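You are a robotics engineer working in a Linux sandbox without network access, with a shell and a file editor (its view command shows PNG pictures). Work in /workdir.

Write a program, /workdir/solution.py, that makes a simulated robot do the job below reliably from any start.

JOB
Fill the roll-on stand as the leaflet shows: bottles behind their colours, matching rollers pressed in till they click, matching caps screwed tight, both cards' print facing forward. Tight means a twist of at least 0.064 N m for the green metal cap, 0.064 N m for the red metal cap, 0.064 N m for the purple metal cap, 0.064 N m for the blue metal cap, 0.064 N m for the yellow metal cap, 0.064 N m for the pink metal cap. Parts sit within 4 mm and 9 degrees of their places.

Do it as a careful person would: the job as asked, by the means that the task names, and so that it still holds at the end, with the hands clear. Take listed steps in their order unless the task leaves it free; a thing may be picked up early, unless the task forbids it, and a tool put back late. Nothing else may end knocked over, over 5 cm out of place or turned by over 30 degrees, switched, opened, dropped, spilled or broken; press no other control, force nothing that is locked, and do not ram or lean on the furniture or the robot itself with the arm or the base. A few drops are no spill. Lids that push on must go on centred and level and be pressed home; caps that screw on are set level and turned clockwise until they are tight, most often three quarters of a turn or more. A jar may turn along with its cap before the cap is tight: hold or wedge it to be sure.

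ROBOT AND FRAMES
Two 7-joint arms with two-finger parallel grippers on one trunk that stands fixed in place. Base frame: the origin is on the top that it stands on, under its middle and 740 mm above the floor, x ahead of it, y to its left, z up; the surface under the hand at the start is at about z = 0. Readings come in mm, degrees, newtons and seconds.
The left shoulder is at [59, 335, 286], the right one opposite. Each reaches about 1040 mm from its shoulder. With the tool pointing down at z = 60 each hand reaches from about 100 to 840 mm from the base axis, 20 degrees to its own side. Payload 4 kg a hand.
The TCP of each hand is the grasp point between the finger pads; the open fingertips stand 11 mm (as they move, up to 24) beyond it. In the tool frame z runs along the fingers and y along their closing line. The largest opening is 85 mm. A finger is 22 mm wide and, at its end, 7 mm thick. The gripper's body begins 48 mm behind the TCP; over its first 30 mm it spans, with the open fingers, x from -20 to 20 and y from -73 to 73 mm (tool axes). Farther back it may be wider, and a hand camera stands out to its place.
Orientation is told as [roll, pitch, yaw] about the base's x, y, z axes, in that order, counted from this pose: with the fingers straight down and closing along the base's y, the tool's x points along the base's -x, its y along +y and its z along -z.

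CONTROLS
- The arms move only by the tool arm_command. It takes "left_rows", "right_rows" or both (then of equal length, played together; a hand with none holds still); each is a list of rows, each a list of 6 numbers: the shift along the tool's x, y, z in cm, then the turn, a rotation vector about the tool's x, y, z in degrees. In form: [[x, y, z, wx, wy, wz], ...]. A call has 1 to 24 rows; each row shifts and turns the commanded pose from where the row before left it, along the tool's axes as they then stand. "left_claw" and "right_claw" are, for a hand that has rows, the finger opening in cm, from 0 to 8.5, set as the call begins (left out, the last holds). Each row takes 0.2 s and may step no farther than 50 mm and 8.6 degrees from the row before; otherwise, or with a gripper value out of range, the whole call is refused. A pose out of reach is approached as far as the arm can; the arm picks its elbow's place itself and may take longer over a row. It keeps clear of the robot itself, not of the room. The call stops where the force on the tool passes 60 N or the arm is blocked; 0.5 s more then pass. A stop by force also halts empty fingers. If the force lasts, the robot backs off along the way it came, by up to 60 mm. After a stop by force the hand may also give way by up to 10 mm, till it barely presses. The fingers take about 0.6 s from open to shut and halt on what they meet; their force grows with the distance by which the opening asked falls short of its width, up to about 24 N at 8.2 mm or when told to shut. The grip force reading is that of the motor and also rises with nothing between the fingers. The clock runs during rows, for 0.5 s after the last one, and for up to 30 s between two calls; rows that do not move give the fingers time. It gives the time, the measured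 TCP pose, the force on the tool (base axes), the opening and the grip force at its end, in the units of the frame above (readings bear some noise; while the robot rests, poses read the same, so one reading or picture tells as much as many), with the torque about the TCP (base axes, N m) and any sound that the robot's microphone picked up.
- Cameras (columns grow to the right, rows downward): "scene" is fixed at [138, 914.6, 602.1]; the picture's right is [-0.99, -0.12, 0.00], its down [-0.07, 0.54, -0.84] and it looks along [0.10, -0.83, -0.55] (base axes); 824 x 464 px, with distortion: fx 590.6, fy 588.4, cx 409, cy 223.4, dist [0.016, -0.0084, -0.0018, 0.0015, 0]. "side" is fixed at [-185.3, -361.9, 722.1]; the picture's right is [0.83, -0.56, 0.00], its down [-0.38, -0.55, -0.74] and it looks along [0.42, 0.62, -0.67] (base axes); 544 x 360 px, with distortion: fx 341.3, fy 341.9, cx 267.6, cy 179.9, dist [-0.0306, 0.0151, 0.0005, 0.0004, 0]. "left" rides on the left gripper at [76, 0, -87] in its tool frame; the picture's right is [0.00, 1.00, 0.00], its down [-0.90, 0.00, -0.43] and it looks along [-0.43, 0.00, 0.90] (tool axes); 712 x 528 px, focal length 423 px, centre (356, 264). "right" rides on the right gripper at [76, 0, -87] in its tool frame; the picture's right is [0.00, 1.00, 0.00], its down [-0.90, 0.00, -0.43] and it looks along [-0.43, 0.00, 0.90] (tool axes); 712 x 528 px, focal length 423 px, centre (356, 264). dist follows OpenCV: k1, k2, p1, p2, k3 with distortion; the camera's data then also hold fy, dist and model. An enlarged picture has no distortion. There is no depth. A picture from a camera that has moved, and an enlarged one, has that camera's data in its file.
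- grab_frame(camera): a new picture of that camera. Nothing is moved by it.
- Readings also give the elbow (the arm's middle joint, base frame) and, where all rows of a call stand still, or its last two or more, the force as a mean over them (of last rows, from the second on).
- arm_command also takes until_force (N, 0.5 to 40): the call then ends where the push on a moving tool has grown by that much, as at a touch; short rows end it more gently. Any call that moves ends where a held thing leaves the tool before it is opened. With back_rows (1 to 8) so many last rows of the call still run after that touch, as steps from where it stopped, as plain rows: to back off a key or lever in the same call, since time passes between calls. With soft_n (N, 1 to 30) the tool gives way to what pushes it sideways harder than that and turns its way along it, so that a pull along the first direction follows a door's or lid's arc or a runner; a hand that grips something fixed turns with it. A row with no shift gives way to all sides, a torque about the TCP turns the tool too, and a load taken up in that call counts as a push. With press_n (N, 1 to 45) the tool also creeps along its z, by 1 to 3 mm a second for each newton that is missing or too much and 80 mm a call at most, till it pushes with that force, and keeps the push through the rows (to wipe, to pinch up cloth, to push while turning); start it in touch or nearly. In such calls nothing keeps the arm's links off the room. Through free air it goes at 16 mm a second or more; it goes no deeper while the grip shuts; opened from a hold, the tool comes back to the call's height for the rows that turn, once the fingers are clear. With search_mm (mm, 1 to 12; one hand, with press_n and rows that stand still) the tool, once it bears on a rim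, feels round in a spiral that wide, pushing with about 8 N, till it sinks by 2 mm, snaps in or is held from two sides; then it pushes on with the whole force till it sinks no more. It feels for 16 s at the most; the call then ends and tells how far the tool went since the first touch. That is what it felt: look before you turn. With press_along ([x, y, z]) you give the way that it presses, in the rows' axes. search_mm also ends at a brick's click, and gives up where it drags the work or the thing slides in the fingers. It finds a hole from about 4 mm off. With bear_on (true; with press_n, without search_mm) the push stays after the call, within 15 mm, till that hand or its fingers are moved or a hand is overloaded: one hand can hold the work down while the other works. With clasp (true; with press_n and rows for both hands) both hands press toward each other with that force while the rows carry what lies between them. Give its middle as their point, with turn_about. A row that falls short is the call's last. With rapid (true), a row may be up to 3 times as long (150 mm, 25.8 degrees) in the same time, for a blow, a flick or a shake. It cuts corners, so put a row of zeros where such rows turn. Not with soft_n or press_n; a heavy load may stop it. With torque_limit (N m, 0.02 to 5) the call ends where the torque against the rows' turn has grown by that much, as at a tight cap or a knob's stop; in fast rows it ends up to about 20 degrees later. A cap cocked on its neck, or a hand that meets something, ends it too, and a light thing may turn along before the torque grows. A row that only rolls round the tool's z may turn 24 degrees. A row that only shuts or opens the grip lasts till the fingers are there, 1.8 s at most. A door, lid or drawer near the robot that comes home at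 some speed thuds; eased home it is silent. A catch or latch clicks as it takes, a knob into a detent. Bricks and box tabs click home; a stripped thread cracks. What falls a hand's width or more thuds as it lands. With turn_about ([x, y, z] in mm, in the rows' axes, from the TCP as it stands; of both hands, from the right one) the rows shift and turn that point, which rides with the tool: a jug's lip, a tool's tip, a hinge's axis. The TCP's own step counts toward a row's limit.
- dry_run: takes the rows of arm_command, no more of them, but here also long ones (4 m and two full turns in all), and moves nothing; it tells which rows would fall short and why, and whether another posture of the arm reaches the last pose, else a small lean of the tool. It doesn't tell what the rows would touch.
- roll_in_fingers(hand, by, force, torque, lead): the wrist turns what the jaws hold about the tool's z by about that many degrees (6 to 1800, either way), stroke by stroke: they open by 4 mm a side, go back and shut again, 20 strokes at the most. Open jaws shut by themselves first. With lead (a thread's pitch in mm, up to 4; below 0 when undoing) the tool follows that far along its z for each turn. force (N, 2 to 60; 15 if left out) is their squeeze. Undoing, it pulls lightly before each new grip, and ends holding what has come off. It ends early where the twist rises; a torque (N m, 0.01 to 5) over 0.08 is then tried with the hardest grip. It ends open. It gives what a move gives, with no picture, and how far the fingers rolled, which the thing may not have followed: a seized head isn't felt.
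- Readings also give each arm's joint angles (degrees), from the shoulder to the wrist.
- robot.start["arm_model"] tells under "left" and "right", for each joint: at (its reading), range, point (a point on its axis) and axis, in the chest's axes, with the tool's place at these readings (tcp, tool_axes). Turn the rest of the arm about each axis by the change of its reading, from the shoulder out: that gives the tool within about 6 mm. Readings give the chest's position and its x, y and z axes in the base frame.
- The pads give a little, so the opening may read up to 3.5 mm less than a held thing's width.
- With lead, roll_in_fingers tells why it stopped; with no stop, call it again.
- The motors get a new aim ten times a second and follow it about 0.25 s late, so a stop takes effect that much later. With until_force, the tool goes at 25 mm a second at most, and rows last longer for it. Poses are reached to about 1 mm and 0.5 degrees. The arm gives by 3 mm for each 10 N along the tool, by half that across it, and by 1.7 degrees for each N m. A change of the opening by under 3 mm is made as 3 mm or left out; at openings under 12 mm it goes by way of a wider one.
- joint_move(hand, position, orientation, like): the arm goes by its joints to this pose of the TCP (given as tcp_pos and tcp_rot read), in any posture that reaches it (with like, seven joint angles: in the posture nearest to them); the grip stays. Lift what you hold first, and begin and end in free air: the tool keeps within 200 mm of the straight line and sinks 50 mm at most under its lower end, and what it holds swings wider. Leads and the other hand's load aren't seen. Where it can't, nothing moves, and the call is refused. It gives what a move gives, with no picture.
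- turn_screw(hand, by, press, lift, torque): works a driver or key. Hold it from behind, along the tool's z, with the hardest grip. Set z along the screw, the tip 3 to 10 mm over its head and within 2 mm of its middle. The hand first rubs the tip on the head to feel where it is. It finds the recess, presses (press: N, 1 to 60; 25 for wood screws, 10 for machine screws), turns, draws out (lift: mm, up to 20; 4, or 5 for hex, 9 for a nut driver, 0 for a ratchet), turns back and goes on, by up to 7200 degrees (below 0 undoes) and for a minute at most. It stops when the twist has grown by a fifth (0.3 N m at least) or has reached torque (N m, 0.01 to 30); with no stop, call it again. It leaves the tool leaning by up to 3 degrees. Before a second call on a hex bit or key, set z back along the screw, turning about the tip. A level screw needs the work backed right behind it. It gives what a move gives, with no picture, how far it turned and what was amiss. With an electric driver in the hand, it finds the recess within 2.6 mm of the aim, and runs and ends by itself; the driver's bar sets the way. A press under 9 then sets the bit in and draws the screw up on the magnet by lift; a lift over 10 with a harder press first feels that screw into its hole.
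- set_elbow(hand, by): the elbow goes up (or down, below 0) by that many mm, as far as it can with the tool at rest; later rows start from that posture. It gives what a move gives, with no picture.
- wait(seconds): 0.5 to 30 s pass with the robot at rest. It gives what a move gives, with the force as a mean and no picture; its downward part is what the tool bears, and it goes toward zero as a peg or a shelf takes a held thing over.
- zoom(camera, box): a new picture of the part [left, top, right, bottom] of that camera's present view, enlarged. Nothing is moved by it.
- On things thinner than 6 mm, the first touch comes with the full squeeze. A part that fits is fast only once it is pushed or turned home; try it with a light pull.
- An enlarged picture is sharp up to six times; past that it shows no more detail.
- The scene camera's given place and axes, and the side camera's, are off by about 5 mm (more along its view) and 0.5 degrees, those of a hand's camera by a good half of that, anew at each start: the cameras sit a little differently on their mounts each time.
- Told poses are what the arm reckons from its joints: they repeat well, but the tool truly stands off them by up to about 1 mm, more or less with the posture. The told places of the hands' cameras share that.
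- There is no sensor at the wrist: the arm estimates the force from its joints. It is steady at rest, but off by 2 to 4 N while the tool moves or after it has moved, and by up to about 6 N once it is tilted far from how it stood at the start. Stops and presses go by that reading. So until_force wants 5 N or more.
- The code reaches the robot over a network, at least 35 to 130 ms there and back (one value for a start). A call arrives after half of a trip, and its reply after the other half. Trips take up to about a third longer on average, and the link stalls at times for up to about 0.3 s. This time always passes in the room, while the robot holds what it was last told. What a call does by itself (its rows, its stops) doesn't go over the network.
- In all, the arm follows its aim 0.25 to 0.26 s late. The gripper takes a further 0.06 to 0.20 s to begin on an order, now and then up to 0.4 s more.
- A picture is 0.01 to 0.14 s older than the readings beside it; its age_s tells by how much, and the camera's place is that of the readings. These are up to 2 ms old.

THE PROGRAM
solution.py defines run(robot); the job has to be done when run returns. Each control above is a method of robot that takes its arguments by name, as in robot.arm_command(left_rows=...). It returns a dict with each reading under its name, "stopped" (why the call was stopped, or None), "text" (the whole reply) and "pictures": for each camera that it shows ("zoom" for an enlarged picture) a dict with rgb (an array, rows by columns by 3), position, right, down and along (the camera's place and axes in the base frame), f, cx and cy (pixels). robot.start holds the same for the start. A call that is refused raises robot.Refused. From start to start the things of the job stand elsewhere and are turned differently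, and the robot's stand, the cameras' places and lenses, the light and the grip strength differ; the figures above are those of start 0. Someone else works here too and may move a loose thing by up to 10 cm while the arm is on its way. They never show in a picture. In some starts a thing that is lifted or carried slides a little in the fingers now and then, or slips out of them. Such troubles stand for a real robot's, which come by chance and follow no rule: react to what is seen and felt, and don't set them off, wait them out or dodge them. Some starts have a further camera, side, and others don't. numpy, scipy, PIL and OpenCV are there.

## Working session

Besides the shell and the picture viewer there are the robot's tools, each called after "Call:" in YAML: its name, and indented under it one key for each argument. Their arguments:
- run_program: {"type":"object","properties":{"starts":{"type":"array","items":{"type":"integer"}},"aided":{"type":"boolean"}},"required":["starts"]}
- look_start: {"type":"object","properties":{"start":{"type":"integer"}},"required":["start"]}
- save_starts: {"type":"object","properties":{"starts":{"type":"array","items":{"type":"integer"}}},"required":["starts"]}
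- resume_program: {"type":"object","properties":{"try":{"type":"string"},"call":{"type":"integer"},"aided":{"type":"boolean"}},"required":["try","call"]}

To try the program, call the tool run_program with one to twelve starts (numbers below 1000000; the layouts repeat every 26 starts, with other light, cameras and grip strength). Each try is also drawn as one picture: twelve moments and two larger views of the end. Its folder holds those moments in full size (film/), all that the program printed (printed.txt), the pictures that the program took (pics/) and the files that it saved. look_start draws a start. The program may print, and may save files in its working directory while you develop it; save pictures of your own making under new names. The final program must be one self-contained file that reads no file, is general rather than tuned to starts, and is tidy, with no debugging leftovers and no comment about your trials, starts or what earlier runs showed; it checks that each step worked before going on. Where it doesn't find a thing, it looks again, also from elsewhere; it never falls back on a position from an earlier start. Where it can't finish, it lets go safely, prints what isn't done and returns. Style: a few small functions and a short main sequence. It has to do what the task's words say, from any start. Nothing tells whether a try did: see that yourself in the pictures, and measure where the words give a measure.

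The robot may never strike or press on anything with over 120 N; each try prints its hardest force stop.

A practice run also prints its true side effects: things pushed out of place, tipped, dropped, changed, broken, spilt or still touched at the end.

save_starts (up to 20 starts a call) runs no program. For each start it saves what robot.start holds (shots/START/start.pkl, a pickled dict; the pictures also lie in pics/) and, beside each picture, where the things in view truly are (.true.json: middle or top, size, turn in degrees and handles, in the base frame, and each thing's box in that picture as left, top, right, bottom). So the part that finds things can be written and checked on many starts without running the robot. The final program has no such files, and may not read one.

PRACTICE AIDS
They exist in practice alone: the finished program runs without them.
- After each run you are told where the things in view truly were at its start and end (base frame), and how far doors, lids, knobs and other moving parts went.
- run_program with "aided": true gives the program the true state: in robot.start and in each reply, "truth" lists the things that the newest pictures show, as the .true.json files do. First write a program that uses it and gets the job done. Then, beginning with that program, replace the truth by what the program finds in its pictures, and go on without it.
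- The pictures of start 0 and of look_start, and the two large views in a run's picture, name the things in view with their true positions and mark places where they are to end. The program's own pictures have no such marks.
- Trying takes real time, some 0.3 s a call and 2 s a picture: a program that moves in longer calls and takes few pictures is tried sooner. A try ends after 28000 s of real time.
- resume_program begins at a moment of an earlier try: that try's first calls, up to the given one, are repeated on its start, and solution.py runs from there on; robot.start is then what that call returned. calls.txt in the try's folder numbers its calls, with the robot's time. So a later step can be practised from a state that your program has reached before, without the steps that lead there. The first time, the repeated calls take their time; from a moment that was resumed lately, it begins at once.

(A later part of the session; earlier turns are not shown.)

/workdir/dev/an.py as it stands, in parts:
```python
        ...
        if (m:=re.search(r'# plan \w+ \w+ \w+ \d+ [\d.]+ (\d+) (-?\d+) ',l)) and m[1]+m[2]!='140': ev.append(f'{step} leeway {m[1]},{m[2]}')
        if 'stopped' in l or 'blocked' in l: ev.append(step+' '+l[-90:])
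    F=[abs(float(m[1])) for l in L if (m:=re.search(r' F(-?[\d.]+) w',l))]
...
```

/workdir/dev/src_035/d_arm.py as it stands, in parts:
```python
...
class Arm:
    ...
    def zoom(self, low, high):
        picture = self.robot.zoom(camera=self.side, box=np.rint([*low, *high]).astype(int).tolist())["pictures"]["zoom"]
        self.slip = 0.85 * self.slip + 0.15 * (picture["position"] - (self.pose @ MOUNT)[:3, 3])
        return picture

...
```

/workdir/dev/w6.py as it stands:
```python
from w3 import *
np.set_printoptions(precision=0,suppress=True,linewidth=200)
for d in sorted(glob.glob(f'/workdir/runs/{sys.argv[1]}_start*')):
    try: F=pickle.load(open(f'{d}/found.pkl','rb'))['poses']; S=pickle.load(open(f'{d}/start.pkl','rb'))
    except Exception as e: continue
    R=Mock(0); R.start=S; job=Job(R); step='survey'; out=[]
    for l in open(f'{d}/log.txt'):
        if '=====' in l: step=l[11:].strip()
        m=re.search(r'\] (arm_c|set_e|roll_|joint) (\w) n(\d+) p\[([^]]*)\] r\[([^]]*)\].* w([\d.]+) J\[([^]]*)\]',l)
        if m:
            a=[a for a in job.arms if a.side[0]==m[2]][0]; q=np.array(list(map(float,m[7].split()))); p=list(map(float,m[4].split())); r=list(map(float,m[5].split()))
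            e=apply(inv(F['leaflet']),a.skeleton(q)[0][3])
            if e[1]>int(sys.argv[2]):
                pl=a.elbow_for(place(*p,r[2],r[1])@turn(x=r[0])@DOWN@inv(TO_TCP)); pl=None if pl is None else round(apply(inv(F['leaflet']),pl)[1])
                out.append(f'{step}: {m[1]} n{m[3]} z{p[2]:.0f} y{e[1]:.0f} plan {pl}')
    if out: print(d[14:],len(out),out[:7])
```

Call:
run_program:
  starts: [100,101,102,103,104,105,106,107,108,109,110,111]

```text
start 100: the program ran to its end; ended at 1597 s after 1233 calls; force stops 0; side effects: none; picture: runs/035_start100/film.png
truly, at the start (base frame, mm): roll-on stand middle [201.0, 133.0, 16.0], turned 6.0 degrees; green roll-on bottle middle [332.0, 216.0, 34.0], turned -103.0 degrees; red roll-on bottle middle [271.0, 438.0, 34.0], turned -64.0 degrees; purple roll-on bottle middle [316.0, 278.0, 34.0], turned -72.0 degrees; blue roll-on bottle middle [185.0, 352.0, 34.0], turned -98.0 degrees; yellow roll-on bottle middle [201.0, 242.0, 34.0], turned -120.0 degrees; pink roll-on bottle middle [246.0, 366.0, 34.0], turned -122.0 degrees; header card middle [370.0, 389.0, 80.0], turned -105.0 degrees; price card middle [337.0, 398.0, 32.0], turned -105.0 degrees; green roller insert middle [149.0, -30.0, 6.0], turned -25.0 degrees; red roller insert middle [392.0, 213.0, 6.0], turned 160.0 degrees; purple roller insert middle [109.0, -89.0, 6.0], turned 47.0 degrees; blue roller insert middle [404.0, -140.0, 6.0], turned -19.0 degrees; yellow roller insert middle [343.0, 98.0, 6.0], turned -125.0 degrees; pink roller insert middle [381.0, -203.0, 6.0], turned 61.0 degrees; green metal cap middle [104.0, -26.0, 15.0], turned -80.0 degrees
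truly, at the end (base frame, mm): roll-on stand middle [195.0, 134.0, 16.0], turned 5.0 degrees; green roll-on bottle middle [145.0, 155.0, 42.0], turned -89.0 degrees; red roll-on bottle middle [192.0, 160.0, 42.0], turned -179.0 degrees; purple roll-on bottle middle [240.0, 164.0, 42.0], turned -89.0 degrees; blue roll-on bottle middle [149.0, 108.0, 42.0], turned -89.0 degrees; yellow roll-on bottle middle [197.0, 112.0, 42.0], turned -89.0 degrees; pink roll-on bottle middle [245.0, 116.0, 42.0], turned -179.0 degrees; header card middle [191.0, 190.0, 83.0], turned 5.0 degrees; price card middle [201.0, 74.0, 35.0], turned 5.0 degrees; red roller insert middle [192.0, 160.0, 78.0], turned -137.0 degrees; blue roller insert middle [149.0, 108.0, 78.0], turned -137.0 degrees; yellow roller insert middle [197.0, 112.0, 78.0], turned -167.0 degrees; pink roller insert middle [245.0, 116.0, 78.0], turned -121.0 degrees; green metal cap middle [145.0, 155.0, 80.0], turned -117.0 degrees; red metal cap middle [192.0, 160.0, 80.0], turned -69.0 degrees; purple metal cap middle [240.0, 164.0, 80.0], turned -96.0 degrees
real 1663 cpu 116

start 101: the program ran to its end; ended at 1488 s after 1230 calls; force stops 0; side effects: none; picture: runs/035_start101/film.png
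truly, at the start (base frame, mm): roll-on stand middle [220.0, 131.0, 16.0], turned -92.0 degrees; green roll-on bottle middle [241.0, 256.0, 34.0], turned -98.0 degrees; red roll-on bottle middle [146.0, 385.0, 34.0], turned -88.0 degrees; purple roll-on bottle middle [295.0, 256.0, 34.0], turned -71.0 degrees; blue roll-on bottle middle [186.0, 332.0, 34.0], turned -79.0 degrees; yellow roll-on bottle middle [106.0, 155.0, 34.0], turned -16.0 degrees; pink roll-on bottle middle [246.0, 306.0, 34.0], turned -105.0 degrees; header card middle [404.0, 277.0, 80.0], turned -72.0 degrees; price card middle [372.0, 266.0, 32.0], turned -72.0 degrees; green roller insert middle [326.0, 114.0, 6.0], turned 130.0 degrees; red roller insert middle [407.0, 109.0, 6.0], turned -8.0 degrees; purple roller insert middle [307.0, 5.0, 6.0], turned 95.0 degrees; blue roller insert middle [119.0, -114.0, 6.0], turned 177.0 degrees; yellow roller insert middle [297.0, -240.0, 6.0], turned 43.0 degrees; pink roller insert middle [139.0, -220.0, 6.0], turned -152.0 degrees; green metal cap middle [192.0, -145.0, 15.0], turned -57.0 degrees
truly, at the end (base frame, mm): roll-on stand middle [221.0, 136.0, 16.0], turned -91.0 degrees; green roll-on bottle middle [248.0, 183.0, 42.0], turned -96.0 degrees; red roll-on bottle middle [247.0, 135.0, 42.0], turned -96.0 degrees; purple roll-on bottle middle [246.0, 87.0, 42.0], turned -95.0 degrees; blue roll-on bottle middle [200.0, 184.0, 42.0], turned -96.0 degrees; yellow roll-on bottle middle [199.0, 136.0, 42.0], turned -6.0 degrees; pink roll-on bottle middle [198.0, 88.0, 42.0], turned -96.0 degrees; header card middle [276.0, 135.0, 83.0], turned -91.0 degrees; price card middle [161.0, 137.0, 35.0], turned -91.0 degrees; green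 roller insert middle [248.0, 183.0, 78.0], turned -112.0 degrees; red roller insert middle [247.0, 135.0, 78.0], turned -97.0 degrees; purple roller insert middle [246.0, 87.0, 78.0], turned -162.0 degrees; blue roller insert middle [200.0, 184.0, 78.0], turned -160.0 degrees; yellow roller insert middle [199.0, 136.0, 78.0], turned 158.0 degrees; pink roller insert middle [198.0, 88.0, 78.0], turned -157.0 degrees; green metal cap middle [248.0, 183.0, 80.0], turned -25.0 degrees
real 1655 cpu 97

start 102: the program ran to its end; ended at 1558 s after 1271 calls; force stops 0; side effects: none; picture: runs/035_start102/film.png
truly, at the start (base frame, mm): roll-on stand middle [275.0, 152.0, 16.0], turned -92.0 degrees; green roll-on bottle middle [118.0, 184.0, 34.0], turned -52.0 degrees; red roll-on bottle middle [276.0, 428.0, 34.0], turned -127.0 degrees; purple roll-on bottle middle [116.0, 246.0, 34.0], turned 78.0 degrees; blue roll-on bottle middle [161.0, 422.0, 34.0], turned 114.0 degrees; yellow roll-on bottle middle [268.0, 287.0, 34.0], turned -76.0 degrees; pink roll-on bottle middle [215.0, 362.0, 34.0], turned -62.0 degrees; header card middle [441.0, 237.0, 80.0], turned -90.0 degrees; price card middle [407.0, 237.0, 32.0], turned -90.0 degrees; green roller insert middle [125.0, -13.0, 6.0], turned 132.0 degrees; red roller insert middle [317.0, -151.0, 6.0], turned 105.0 degrees; purple roller insert middle [279.0, -131.0, 6.0], turned -161.0 degrees; blue roller insert middle [332.0, 34.0, 6.0], turned -31.0 degrees; yellow roller insert middle [437.0, 33.0, 6.0], turned 103.0 degrees; pink roller insert middle [145.0, -80.0, 6.0], turned -164.0 degrees; green metal cap middle [179.0, -148.0, 15.0], turned -126.0 degrees
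truly, at the end (base frame, mm): roll-on stand middle [280.0, 162.0, 16.0], turned -95.0 degrees; green roll-on bottle middle [309.0, 208.0, 42.0], turned -99.0 degrees; red roll-on bottle middle [305.0, 160.0, 42.0], turned 171.0 degrees; purple roll-on bottle middle [302.0, 112.0, 42.0], turned 81.0 degrees; blue roll-on bottle middle [261.0, 212.0, 42.0], turned 81.0 degrees; yellow roll-on bottle middle [258.0, 164.0, 42.0], turned -99.0 degrees; pink roll-on bottle middle [254.0, 116.0, 42.0], turned -99.0 degrees; header card middle [334.0, 157.0, 83.0], turned -95.0 degrees; price card middle [220.0, 167.0, 35.0], turned -95.0 degrees; green roller insert middle [309.0, 208.0, 78.0], turned 136.0 degrees; red roller insert middle [305.0, 160.0, 78.0], turned -151.0 degrees; purple roller insert middle [302.0, 112.0, 78.0], turned -156.0 degrees; blue roller insert middle [261.0, 212.0, 78.0], turned 119.0 degrees; yellow roller insert middle [258.0, 164.0, 78.0], turned -150.0 degrees; pink roller insert middle [254.0, 116.0, 78.0], turned -172.0 degrees; green metal cap middle [309.0, 208.0, 80.0], turned -131.0 degrees
real 1761 cpu 152

start 103: the program ran to its end; ended at 1517 s after 1223 calls; force stops 0; side effects: none; picture: runs/035_start103/film.png
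truly, at the start (base frame, mm): roll-on stand middle [252.0, 186.0, 16.0], turned -102.0 degrees; green roll-on bottle middle [423.0, 244.0, 34.0], turned 152.0 degrees; red roll-on bottle middle [282.0, 439.0, 34.0], turned -116.0 degrees; purple roll-on bottle middle [126.0, 278.0, 34.0], turned -110.0 degrees; blue roll-on bottle middle [200.0, 351.0, 34.0], turned 29.0 degrees; yellow roll-on bottle middle [243.0, 319.0, 34.0], turned -72.0 degrees; pink roll-on bottle middle [352.0, 327.0, 34.0], turned -87.0 degrees; header card middle [440.0, 396.0, 80.0], turned -86.0 degrees; price card middle [406.0, 394.0, 32.0], turned -86.0 degrees; green roller insert middle [451.0, 47.0, 6.0], turned 124.0 degrees; red roller insert middle [234.0, -109.0, 6.0], turned 119.0 degrees; purple roller insert middle [137.0, 35.0, 6.0], turned 116.0 degrees; blue roller insert middle [449.0, 125.0, 6.0], turned -94.0 degrees; yellow roller insert middle [317.0, -173.0, 6.0], turned -115.0 degrees; pink roller insert middle [93.0, 31.0, 6.0], turned -137.0 degrees; green metal cap middle [171.0, -29.0, 9.0], turned -171.0 degrees
truly, at the end (base frame, mm): roll-on stand middle [257.0, 187.0, 16.0], turned -103.0 degrees; green roll-on bottle middle [293.0, 228.0, 42.0], turned -107.0 degrees; red roll-on bottle middle [282.0, 181.0, 42.0], turned -107.0 degrees; purple roll-on bottle middle [272.0, 135.0, 42.0], turned -106.0 degrees; blue roll-on bottle middle [246.0, 239.0, 42.0], turned -17.0 degrees; yellow roll-on bottle middle [235.0, 192.0, 42.0], turned -107.0 degrees; pink roll-on bottle middle [225.0, 145.0, 42.0], turned 163.0 degrees; header card middle [310.0, 175.0, 83.0], turned -103.0 degrees; price card middle [198.0, 200.0, 35.0], turned -103.0 degrees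; green roller insert middle [293.0, 228.0, 78.0], turned -101.0 degrees; red roller insert middle [282.0, 181.0, 78.0], turned -155.0 degrees; purple roller insert middle [272.0, 135.0, 78.0], turned 72.0 degrees; blue roller insert middle [246.0, 239.0, 78.0], turned 115.0 degrees; yellow roller insert middle [235.0, 192.0, 78.0], turned 145.0 degrees; pink roller insert middle [225.0, 145.0, 78.0], turned 176.0 degrees; green metal cap middle [293.0, 228.0, 80.0], turned -64.0 degrees
real 1695 cpu 128

start 104: the program ran to its end; ended at 1450 s after 1225 calls; force stops 0; side effects: none; picture: runs/035_start104/film.png
truly, at the start (base frame, mm): roll-on stand middle [299.0, 186.0, 16.0], turned -85.0 degrees; green roll-on bottle middle [444.0, 232.0, 34.0], turned -99.0 degrees; red roll-on bottle middle [182.0, 394.0, 34.0], turned -90.0 degrees; purple roll-on bottle middle [240.0, 381.0, 34.0], turned -67.0 degrees; blue roll-on bottle middle [202.0, 451.0, 34.0], turned -83.0 degrees; yellow roll-on bottle middle [129.0, 276.0, 34.0], turned -122.0 degrees; pink roll-on bottle middle [271.0, 429.0, 34.0], turned -86.0 degrees; header card middle [414.0, 400.0, 80.0], turned -95.0 degrees; price card middle [380.0, 403.0, 32.0], turned -95.0 degrees; green roller insert middle [329.0, 337.0, 6.0], turned -130.0 degrees; red roller insert middle [399.0, -119.0, 6.0], turned -135.0 degrees; purple roller insert middle [176.0, 186.0, 6.0], turned 22.0 degrees; blue roller insert middle [196.0, 259.0, 6.0], turned 119.0 degrees; yellow roller insert middle [170.0, -166.0, 6.0], turned 79.0 degrees; pink roller insert middle [106.0, 96.0, 6.0], turned 86.0 degrees; green metal cap middle [167.0, -15.0, 15.0], turned -94.0 degrees
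truly, at the end (base frame, mm): roll-on stand middle [300.0, 188.0, 16.0], turned -86.0 degrees; green roll-on bottle middle [323.0, 238.0, 42.0], turned -90.0 degrees; red roll-on bottle middle [326.0, 190.0, 42.0], turned -91.0 degrees; purple roll-on bottle middle [329.0, 142.0, 42.0], turned -89.0 degrees; blue roll-on bottle middle [275.0, 235.0, 42.0], turned -91.0 degrees; yellow roll-on bottle middle [278.0, 187.0, 42.0], turned -91.0 degrees; pink roll-on bottle middle [281.0, 139.0, 42.0], turned 179.0 degrees; header card middle [357.0, 191.0, 83.0], turned -86.0 degrees; price card middle [240.0, 184.0, 35.0], turned -86.0 degrees; green roller insert middle [323.0, 238.0, 78.0], turned -142.0 degrees; red roller insert middle [326.0, 190.0, 78.0], turned -132.0 degrees; purple roller insert middle [329.0, 142.0, 78.0], turned -59.0 degrees; blue roller insert middle [275.0, 235.0, 78.0], turned 110.0 degrees; yellow roller insert middle [278.0, 187.0, 78.0], turned 136.0 degrees; pink roller insert middle [281.0, 139.0, 78.0], turned 92.0 degrees; green metal cap middle [323.0, 238.0, 80.0], turned -102.0 degrees
real 1624 cpu 91

start 105: the program ran to its end; ended at 2090 s after 1609 calls; force stops 0; side effects: none; picture: runs/035_start105/film.png
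truly, at the start (base frame, mm): roll-on stand middle [237.0, 235.0, 16.0], turned -130.0 degrees; green roll-on bottle middle [308.0, 358.0, 34.0], turned -132.0 degrees; red roll-on bottle middle [396.0, 294.0, 34.0], turned -151.0 degrees; purple roll-on bottle middle [323.0, 404.0, 34.0], turned -106.0 degrees; blue roll-on bottle middle [366.0, 480.0, 34.0], turned -97.0 degrees; yellow roll-on bottle middle [193.0, 337.0, 34.0], turned -117.0 degrees; pink roll-on bottle middle [360.0, 381.0, 34.0], turned -148.0 degrees; header card middle [465.0, 220.0, 80.0], turned -124.0 degrees; price card middle [437.0, 239.0, 32.0], turned -124.0 degrees; green roller insert middle [11.0, 212.0, 6.0], turned 83.0 degrees; red roller insert middle [268.0, -50.0, 6.0], turned 117.0 degrees; purple roller insert middle [312.0, 94.0, 6.0], turned -104.0 degrees; blue roller insert middle [69.0, 232.0, 6.0], turned 17.0 degrees; yellow roller insert middle [113.0, 263.0, 6.0], turned -165.0 degrees; pink roller insert middle [203.0, -73.0, 6.0], turned -112.0 degrees; green metal cap middle [22.0, 79.0, 9.0], turned -72.0 degrees
truly, at the end (base frame, mm): roll-on stand middle [240.0, 231.0, 16.0], turned -129.0 degrees; green roll-on bottle middle [290.0, 252.0, 42.0], turned -133.0 degrees; red roll-on bottle middle [260.0, 214.0, 42.0], turned 137.0 degrees; purple roll-on bottle middle [230.0, 177.0, 42.0], turned -133.0 degrees; blue roll-on bottle middle [253.0, 282.0, 42.0], turned -43.0 degrees; yellow roll-on bottle middle [223.0, 244.0, 42.0], turned -133.0 degrees; pink roll-on bottle middle [193.0, 207.0, 42.0], turned -134.0 degrees; header card middle [283.0, 195.0, 83.0], turned -129.0 degrees; price card middle [193.0, 268.0, 35.0], turned -129.0 degrees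; green roller insert middle [290.0, 252.0, 78.0], turned 106.0 degrees; red roller insert middle [260.0, 214.0, 78.0], turned -149.0 degrees; purple roller insert middle [230.0, 177.0, 78.0], turned -162.0 degrees; blue roller insert middle [253.0, 282.0, 78.0], turned 105.0 degrees; yellow roller insert middle [223.0, 244.0, 78.0], turned 118.0 degrees; pink roller insert middle [193.0, 207.0, 78.0], turned -170.0 degrees; green metal cap middle [290.0, 252.0, 80.0], turned -167.0 degrees
failed deliver red bottle 234
real 2251 cpu 212

start 106: the program ran to its end; ended at 1891 s after 1565 calls; force stops 0; side effects: none; picture: runs/035_start106/film.png
truly, at the start (base frame, mm): roll-on stand middle [236.0, 235.0, 16.0], turned 143.0 degrees; green roll-on bottle middle [388.0, 256.0, 34.0], turned -113.0 degrees; red roll-on bottle middle [467.0, 392.0, 34.0], turned 15.0 degrees; purple roll-on bottle middle [268.0, 384.0, 34.0], turned -130.0 degrees; blue roll-on bottle middle [359.0, 511.0, 34.0], turned -128.0 degrees; yellow roll-on bottle middle [350.0, 304.0, 34.0], turned -70.0 degrees; pink roll-on bottle middle [333.0, 398.0, 34.0], turned -158.0 degrees; header card middle [533.0, 294.0, 80.0], turned -110.0 degrees; price card middle [501.0, 306.0, 32.0], turned -110.0 degrees; green roller insert middle [278.0, -30.0, 6.0], turned 174.0 degrees; red roller insert middle [336.0, 89.0, 6.0], turned 140.0 degrees; purple roller insert middle [288.0, 120.0, 6.0], turned -138.0 degrees; blue roller insert middle [382.0, 60.0, 6.0], turned 148.0 degrees; yellow roller insert middle [6.0, 98.0, 6.0], turned 97.0 degrees; pink roller insert middle [384.0, 143.0, 6.0], turned -156.0 degrees; green metal cap middle [114.0, -40.0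, 15.0], turned -103.0 degrees
truly, at the end (base frame, mm): roll-on stand middle [235.0, 226.0, 16.0], turned 144.0 degrees; green roll-on bottle middle [259.0, 177.0, 42.0], turned -130.0 degrees; red roll-on bottle middle [220.0, 205.0, 42.0], turned -131.0 degrees; purple roll-on bottle middle [181.0, 234.0, 42.0], turned -131.0 degrees; blue roll-on bottle middle [287.0, 215.0, 42.0], turned 139.0 degrees; yellow roll-on bottle middle [248.0, 244.0, 42.0], turned -41.0 degrees; pink roll-on bottle middle [210.0, 272.0, 42.0], turned -131.0 degrees; header card middle [203.0, 182.0, 83.0], turned 144.0 degrees; price card middle [272.0, 274.0, 35.0], turned 143.0 degrees; green roller insert middle [259.0, 177.0, 78.0], turned -157.0 degrees; red roller insert middle [220.0, 205.0, 78.0], turned 157.0 degrees; purple roller insert middle [181.0, 234.0, 78.0], turned 53.0 degrees; blue roller insert middle [287.0, 215.0, 78.0], turned -136.0 degrees; yellow roller insert middle [248.0, 244.0, 78.0], turned 90.0 degrees; pink roller insert middle [210.0, 272.0, 78.0], turned -164.0 degrees; green metal cap middle [259.0, 177.0, 80.0], turned -82.0 degrees
real 2089 cpu 233

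start 107: the program ran to its end; ended at 1568 s after 1241 calls; force stops 0; side effects: none; picture: runs/035_start107/film.png
truly, at the start (base frame, mm): roll-on stand middle [255.0, 142.0, 16.0], turned -89.0 degrees; green roll-on bottle middle [251.0, 303.0, 34.0], turned 19.0 degrees; red roll-on bottle middle [151.0, 296.0, 34.0], turned -112.0 degrees; purple roll-on bottle middle [149.0, 356.0, 34.0], turned 106.0 degrees; blue roll-on bottle middle [208.0, 416.0, 34.0], turned -83.0 degrees; yellow roll-on bottle middle [217.0, 342.0, 34.0], turned -79.0 degrees; pink roll-on bottle middle [189.0, 284.0, 34.0], turned -87.0 degrees; header card middle [362.0, 366.0, 80.0], turned -105.0 degrees; price card middle [329.0, 374.0, 32.0], turned -105.0 degrees; green roller insert middle [360.0, 210.0, 6.0], turned -7.0 degrees; red roller insert middle [386.0, 91.0, 6.0], turned 123.0 degrees; purple roller insert middle [136.0, -136.0, 6.0], turned -147.0 degrees; blue roller insert middle [219.0, -181.0, 6.0], turned 72.0 degrees; yellow roller insert middle [432.0, 68.0, 6.0], turned -124.0 degrees; pink roller insert middle [458.0, -141.0, 6.0], turned -105.0 degrees; green metal cap middle [208.0, -103.0, 9.0], turned 5.0 degrees
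truly, at the end (base frame, mm): roll-on stand middle [256.0, 144.0, 16.0], turned -90.0 degrees; green roll-on bottle middle [282.0, 192.0, 42.0], turned -4.0 degrees; red roll-on bottle middle [282.0, 144.0, 42.0], turned -94.0 degrees; purple roll-on bottle middle [282.0, 96.0, 42.0], turned 86.0 degrees; blue roll-on bottle middle [234.0, 192.0, 42.0], turned -94.0 degrees; yellow roll-on bottle middle [234.0, 144.0, 42.0], turned 176.0 degrees; pink roll-on bottle middle [234.0, 96.0, 42.0], turned -95.0 degrees; header card middle [313.0, 144.0, 83.0], turned -90.0 degrees; price card middle [196.0, 144.0, 35.0], turned -90.0 degrees; purple roller insert middle [282.0, 96.0, 78.0], turned -170.0 degrees; yellow roller insert middle [234.0, 144.0, 78.0], turned -141.0 degrees; green metal cap middle [282.0, 192.0, 80.0], turned -22.0 degrees; red metal cap middle [282.0, 144.0, 80.0], turned -83.0 degrees; purple metal cap middle [282.0, 96.0, 80.0], turned -139.0 degrees; blue metal cap middle [234.0, 192.0, 80.0], turned -132.0 degrees; yellow metal cap middle [234.0, 144.0, 80.0], turned -177.0 degrees
real 1678 cpu 120

start 108: the program ran to its end; ended at 1551 s after 1220 calls; force stops 0; side effects: none; picture: runs/035_start108/film.png
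truly, at the start (base frame, mm): roll-on stand middle [238.0, 46.0, 16.0], turned 23.0 degrees; green roll-on bottle middle [284.0, 203.0, 34.0], turned -90.0 degrees; red roll-on bottle middle [154.0, 306.0, 34.0], turned -108.0 degrees; purple roll-on bottle middle [121.0, 200.0, 34.0], turned -65.0 degrees; blue roll-on bottle middle [178.0, 239.0, 34.0], turned -95.0 degrees; yellow roll-on bottle middle [226.0, 206.0, 34.0], turned -103.0 degrees; pink roll-on bottle middle [278.0, 286.0, 34.0], turned -120.0 degrees; header card middle [384.0, 284.0, 80.0], turned -104.0 degrees; price card middle [351.0, 292.0, 32.0], turned -104.0 degrees; green roller insert middle [128.0, -230.0, 6.0], turned 164.0 degrees; red roller insert middle [270.0, -325.0, 6.0], turned 54.0 degrees; purple roller insert middle [134.0, -171.0, 6.0], turned -12.0 degrees; blue roller insert middle [371.0, 143.0, 6.0], turned 102.0 degrees; yellow roller insert middle [398.0, -8.0, 6.0], turned -166.0 degrees; pink roller insert middle [99.0, -121.0, 6.0], turned 158.0 degrees; green metal cap middle [278.0, -269.0, 9.0], turned 57.0 degrees
truly, at the end (base frame, mm): roll-on stand middle [238.0, 50.0, 16.0], turned 22.0 degrees; green roll-on bottle middle [184.0, 56.0, 42.0], turned -162.0 degrees; red roll-on bottle middle [228.0, 74.0, 42.0], turned -72.0 degrees; purple roll-on bottle middle [273.0, 92.0, 42.0], turned -72.0 degrees; blue roll-on bottle middle [202.0, 11.0, 42.0], turned -72.0 degrees; yellow roll-on bottle middle [247.0, 29.0, 42.0], turned -72.0 degrees; pink roll-on bottle middle [291.0, 48.0, 42.0], turned -162.0 degrees; header card middle [217.0, 100.0, 83.0], turned 22.0 degrees; price card middle [261.0, -5.0, 35.0], turned 22.0 degrees; green roller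 insert middle [184.0, 56.0, 78.0], turned 148.0 degrees; red roller insert middle [228.0, 74.0, 78.0], turned -111.0 degrees; purple roller insert middle [273.0, 92.0, 78.0], turned -14.0 degrees; blue roller insert middle [202.0, 11.0, 78.0], turned -150.0 degrees; yellow roller insert middle [247.0, 29.0, 78.0], turned -114.0 degrees; pink roller insert middle [291.0, 48.0, 78.0], turned -176.0 degrees; green metal cap middle [184.0, 56.0, 80.0], turned 1.0 degrees
real 1657 cpu 111

start 109: the program ran to its end; ended at 1598 s after 1321 calls; force stops 0; side effects: none; picture: runs/035_start109/film.png
truly, at the start (base frame, mm): roll-on stand middle [262.0, 121.0, 16.0], turned -136.0 degrees; green roll-on bottle middle [296.0, 306.0, 34.0], turned -162.0 degrees; red roll-on bottle middle [469.0, 329.0, 34.0], turned -141.0 degrees; purple roll-on bottle middle [245.0, 277.0, 34.0], turned -154.0 degrees; blue roll-on bottle middle [318.0, 366.0, 34.0], turned -149.0 degrees; yellow roll-on bottle middle [235.0, 325.0, 34.0], turned 155.0 degrees; pink roll-on bottle middle [369.0, 241.0, 34.0], turned 164.0 degrees; header card middle [477.0, 206.0, 80.0], turned -143.0 degrees; price card middle [456.0, 233.0, 32.0], turned -143.0 degrees; green roller insert middle [287.0, -15.0, 6.0], turned 110.0 degrees; red roller insert middle [175.0, 236.0, 6.0], turned -53.0 degrees; purple roller insert middle [163.0, -18.0, 6.0], turned 49.0 degrees; blue roller insert middle [89.0, -110.0, 6.0], turned 86.0 degrees; yellow roller insert middle [73.0, -147.0, 6.0], turned -141.0 degrees; pink roller insert middle [41.0, 206.0, 6.0], turned -64.0 degrees; green metal cap middle [78.0, 158.0, 9.0], turned -109.0 degrees
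truly, at the end (base frame, mm): roll-on stand middle [263.0, 121.0, 16.0], turned -137.0 degrees; green roll-on bottle middle [316.0, 135.0, 42.0], turned -141.0 degrees; red roll-on bottle middle [281.0, 102.0, 42.0], turned -141.0 degrees; purple roll-on bottle middle [246.0, 69.0, 42.0], turned -141.0 degrees; blue roll-on bottle middle [283.0, 170.0, 42.0], turned -141.0 degrees; yellow roll-on bottle middle [248.0, 137.0, 42.0], turned 128.0 degrees; pink roll-on bottle middle [213.0, 104.0, 42.0], turned 128.0 degrees; header card middle [301.0, 79.0, 83.0], turned -137.0 degrees; price card middle [223.0, 165.0, 35.0], turned -137.0 degrees; green roller insert middle [316.0, 135.0, 78.0], turned 70.0 degrees; red roller insert middle [281.0, 102.0, 78.0], turned 82.0 degrees; purple roller insert middle [246.0, 69.0, 78.0], turned -115.0 degrees; blue roller insert middle [283.0, 170.0, 78.0], turned 116.0 degrees; yellow roller insert middle [248.0, 137.0, 78.0], turned 177.0 degrees; pink roller insert middle [213.0, 104.0, 78.0], turned 51.0 degrees; green metal cap middle [316.0, 135.0, 80.0], turned -172.0 degrees
real 1743 cpu 140

start 110: the program ran to its end; ended at 1763 s after 1375 calls; force stops 0; side effects: none; picture: runs/035_start110/film.png
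truly, at the start (base frame, mm): roll-on stand middle [265.0, 99.0, 16.0], turned -46.0 degrees; green roll-on bottle middle [304.0, 226.0, 34.0], turned -104.0 degrees; red roll-on bottle middle [547.0, 279.0, 34.0], turned -105.0 degrees; purple roll-on bottle middle [301.0, 338.0, 34.0], turned -126.0 degrees; blue roll-on bottle middle [402.0, 211.0, 34.0], turned -127.0 degrees; yellow roll-on bottle middle [227.0, 299.0, 34.0], turned -98.0 degrees; pink roll-on bottle middle [377.0, 163.0, 34.0], turned -61.0 degrees; header card middle [498.0, 141.0, 80.0], turned -118.0 degrees; price card middle [468.0, 157.0, 32.0], turned -118.0 degrees; green roller insert middle [68.0, 134.0, 6.0], turned 2.0 degrees; red roller insert middle [277.0, -72.0, 6.0], turned 36.0 degrees; purple roller insert middle [296.0, -35.0, 6.0], turned -99.0 degrees; blue roller insert middle [388.0, 29.0, 6.0], turned -138.0 degrees; yellow roller insert middle [340.0, 252.0, 6.0], turned 148.0 degrees; pink roller insert middle [356.0, -21.0, 6.0], turned -44.0 degrees; green metal cap middle [-3.0, 127.0, 15.0], turned -172.0 degrees
truly, at the end (base frame, mm): roll-on stand middle [264.0, 106.0, 16.0], turned -47.0 degrees; green roll-on bottle middle [250.0, 158.0, 42.0], turned -141.0 degrees; red roll-on bottle middle [283.0, 124.0, 42.0], turned -141.0 degrees; purple roll-on bottle middle [316.0, 89.0, 42.0], turned -140.0 degrees; blue roll-on bottle middle [215.0, 125.0, 42.0], turned -141.0 degrees; yellow roll-on bottle middle [248.0, 90.0, 42.0], turned -141.0 degrees; pink roll-on bottle middle [281.0, 56.0, 42.0], turned -51.0 degrees; header card middle [303.0, 144.0, 83.0], turned -47.0 degrees; price card middle [220.0, 64.0, 35.0], turned -47.0 degrees; green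 roller insert middle [250.0, 158.0, 78.0], turned 66.0 degrees; red roller insert middle [283.0, 124.0, 78.0], turned 178.0 degrees; purple roller insert middle [316.0, 89.0, 78.0], turned 96.0 degrees; blue roller insert middle [215.0, 125.0, 78.0], turned -160.0 degrees; yellow roller insert middle [248.0, 90.0, 78.0], turned 99.0 degrees; pink roller insert middle [281.0, 56.0, 78.0], turned 178.0 degrees; green metal cap middle [250.0, 158.0, 80.0], turned -156.0 degrees
real 1862 cpu 161

start 111: the program ran to its end; ended at 1576 s after 1235 calls; force stops 0; side effects: none; picture: runs/035_start111/film.png
truly, at the start (base frame, mm): roll-on stand middle [229.0, 176.0, 16.0], turned -90.0 degrees; green roll-on bottle middle [379.0, 241.0, 34.0], turned -124.0 degrees; red roll-on bottle middle [154.0, 394.0, 34.0], turned -71.0 degrees; purple roll-on bottle middle [257.0, 402.0, 34.0], turned -9.0 degrees; blue roll-on bottle middle [274.0, 303.0, 34.0], turned -76.0 degrees; yellow roll-on bottle middle [75.0, 173.0, 34.0], turned -58.0 degrees; pink roll-on bottle middle [238.0, 365.0, 34.0], turned -89.0 degrees; header card middle [426.0, 363.0, 80.0], turned -115.0 degrees; price card middle [395.0, 377.0, 32.0], turned -115.0 degrees; green roller insert middle [163.0, 35.0, 6.0], turned 67.0 degrees; red roller insert middle [255.0, 60.0, 6.0], turned 134.0 degrees; purple roller insert middle [110.0, -171.0, 6.0], turned -41.0 degrees; blue roller insert middle [346.0, 97.0, 6.0], turned -18.0 degrees; yellow roller insert middle [305.0, -210.0, 6.0], turned -177.0 degrees; pink roller insert middle [101.0, -25.0, 6.0], turned -15.0 degrees; green metal cap middle [105.0, -99.0, 15.0], turned -67.0 degrees
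truly, at the end (base frame, mm): roll-on stand middle [238.0, 182.0, 16.0], turned -95.0 degrees; green roll-on bottle middle [269.0, 228.0, 42.0], turned 171.0 degrees; red roll-on bottle middle [264.0, 180.0, 42.0], turned -100.0 degrees; purple roll-on bottle middle [260.0, 132.0, 42.0], turned -99.0 degrees; blue roll-on bottle middle [221.0, 232.0, 42.0], turned -99.0 degrees; yellow roll-on bottle middle [216.0, 184.0, 42.0], turned -10.0 degrees; pink roll-on bottle middle [212.0, 137.0, 42.0], turned 170.0 degrees; header card middle [293.0, 176.0, 83.0], turned -95.0 degrees; price card middle [179.0, 188.0, 35.0], turned -95.0 degrees; green roller insert middle [269.0, 228.0, 78.0], turned 108.0 degrees; red roller insert middle [264.0, 180.0, 78.0], turned -127.0 degrees; purple roller insert middle [260.0, 132.0, 78.0], turned 172.0 degrees; blue roller insert middle [221.0, 232.0, 78.0], turned -25.0 degrees; yellow roller insert middle [216.0, 184.0, 78.0], turned 140.0 degrees; pink roller insert middle [212.0, 137.0, 78.0], turned -81.0 degrees; green metal cap middle [269.0, 228.0, 80.0], turned -106.0 degrees
real 1733 cpu 96
```

```bash
cd /workdir; export OMP_NUM_THREADS=1; sed -i "s/if 'stopped' in l or 'blocked' in l: ev.append(step+' '+l\[-90:\])/if ('stopped' in l and 'roll_' not in l) or 'blocked' in l or 'leant' in l: ev.append(step+' '+l[l.find(\"['\")+2:][:70])/" dev/an.py; python3 dev/an.py 035 | cut -c1-900; cd dev; python3 w6.py 035 125; python3 - <<'E'
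import glob,re,cv2,numpy as np
ims=[]
for d in sorted(glob.glob('/workdir/runs/035_*')):
    f=max(glob.glob(d+'/pics/*zoom.png'),key=lambda f:int(re.search(r'/(\d+)_zoom',f)[1])); im=cv2.resize(cv2.imread(f),(474,352)); cv2.putText(im,d[-3:],(5,25),0,.8,(0,255,255),2); ims.append(im)
cv2.imwrite('/tmp/ends.png',np.vstack([np.hstack(ims[i:i+4]) for i in (0,4,8)]))
E
```

```text
start100 cal 2 plans 25 noway 2 short 0 tilted 0 maxF 21.9 []
start101 cal 2 plans 24 noway 1 short 0 tilted 0 maxF 21.8 ['red roller: 3 lowerings']
start102 cal 2 plans 29 noway 4 short 4 tilted 0 maxF 22.4 ['in hand purple bottle [-0.1  0.2 -2.7] 0.5 No', 'green roller: 3 lowerings', 'yellow roller: search', 'seated yellow roller 0.25']
start103 cal 2 plans 26 noway 0 short 0 tilted 0 maxF 21.1 ['in hand green bottle [ 0.3 -0.3 -9.8] 0.67 No']
start104 cal 2 plans 24 noway 2 short 0 tilted 0 maxF 22.5 ['purple roller: search']
start105 cal 2 plans 44 noway 9 short 0 tilted 0 maxF 22.1 ['make way right 30 -135 -49', 'make way right 30 -49 -50', 'make way right 30 -129 -30', 'make way right 30 -30 -48', 'blue roller leeway 14,8', 'make way right 30 -128 -47', 'make way right 30 -47 -47', 'make way right 30 -124 -47', 'make way right 30 -47 -47', 'make way right 30 -120 -47', 'make way right 30 -47 -51', 'make way right 30 -121 -45', 'make way right 30 -45 -52', 'make way right 30 -118 -67', 'make way right 30 -67 -68', 'make way right 30 -125 -68', 'make way right 30 -68 -68']
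start106 cal 2 plans 27 noway 0 short 0 tilted 0 maxF 21.4 ['make way right 30 -72 -72', 'make way right 30 -86 -1', 'in hand pink bottle [-0.2 -0.2 -2.7] 0.75 Non', 'blue bottle: search', 'make way right 30 -71 -46', 'make way right 30 -46 -47', 'make way right 30 -71 -54', 'make way right 30 -54 -53', 'blue bottle: search', 'red roller: 3 lowerings', 'purple roller: search']
start107 cal 2 plans 26 noway 1 short 0 tilted 0 maxF 22.3 ['seated yellow bottle 0.0', 'green roller: 7 lowerings']
start108 cal 2 plans 26 noway 11 short 0 tilted 0 maxF 22.0 ['purple roller: search']
start109 cal 2 plans 27 noway 3 short 0 tilted 0 maxF 21.4 ['make way right 30 -91 -32', 'make way right 30 -32 -48']
start110 cal 2 plans 27 noway 1 short 0 tilted 0 maxF 21.8 ['make way right 30 7 -8', 'make way right 30 -88 -11', 'make way right 30 -11 -11', 'blue cap: 5 lowerings']
start111 cal 2 plans 24 noway 0 short 0 tilted 0 maxF 23.1 ['blue roller: 3 lowerings', 'seated screw red cap 0.25']
```

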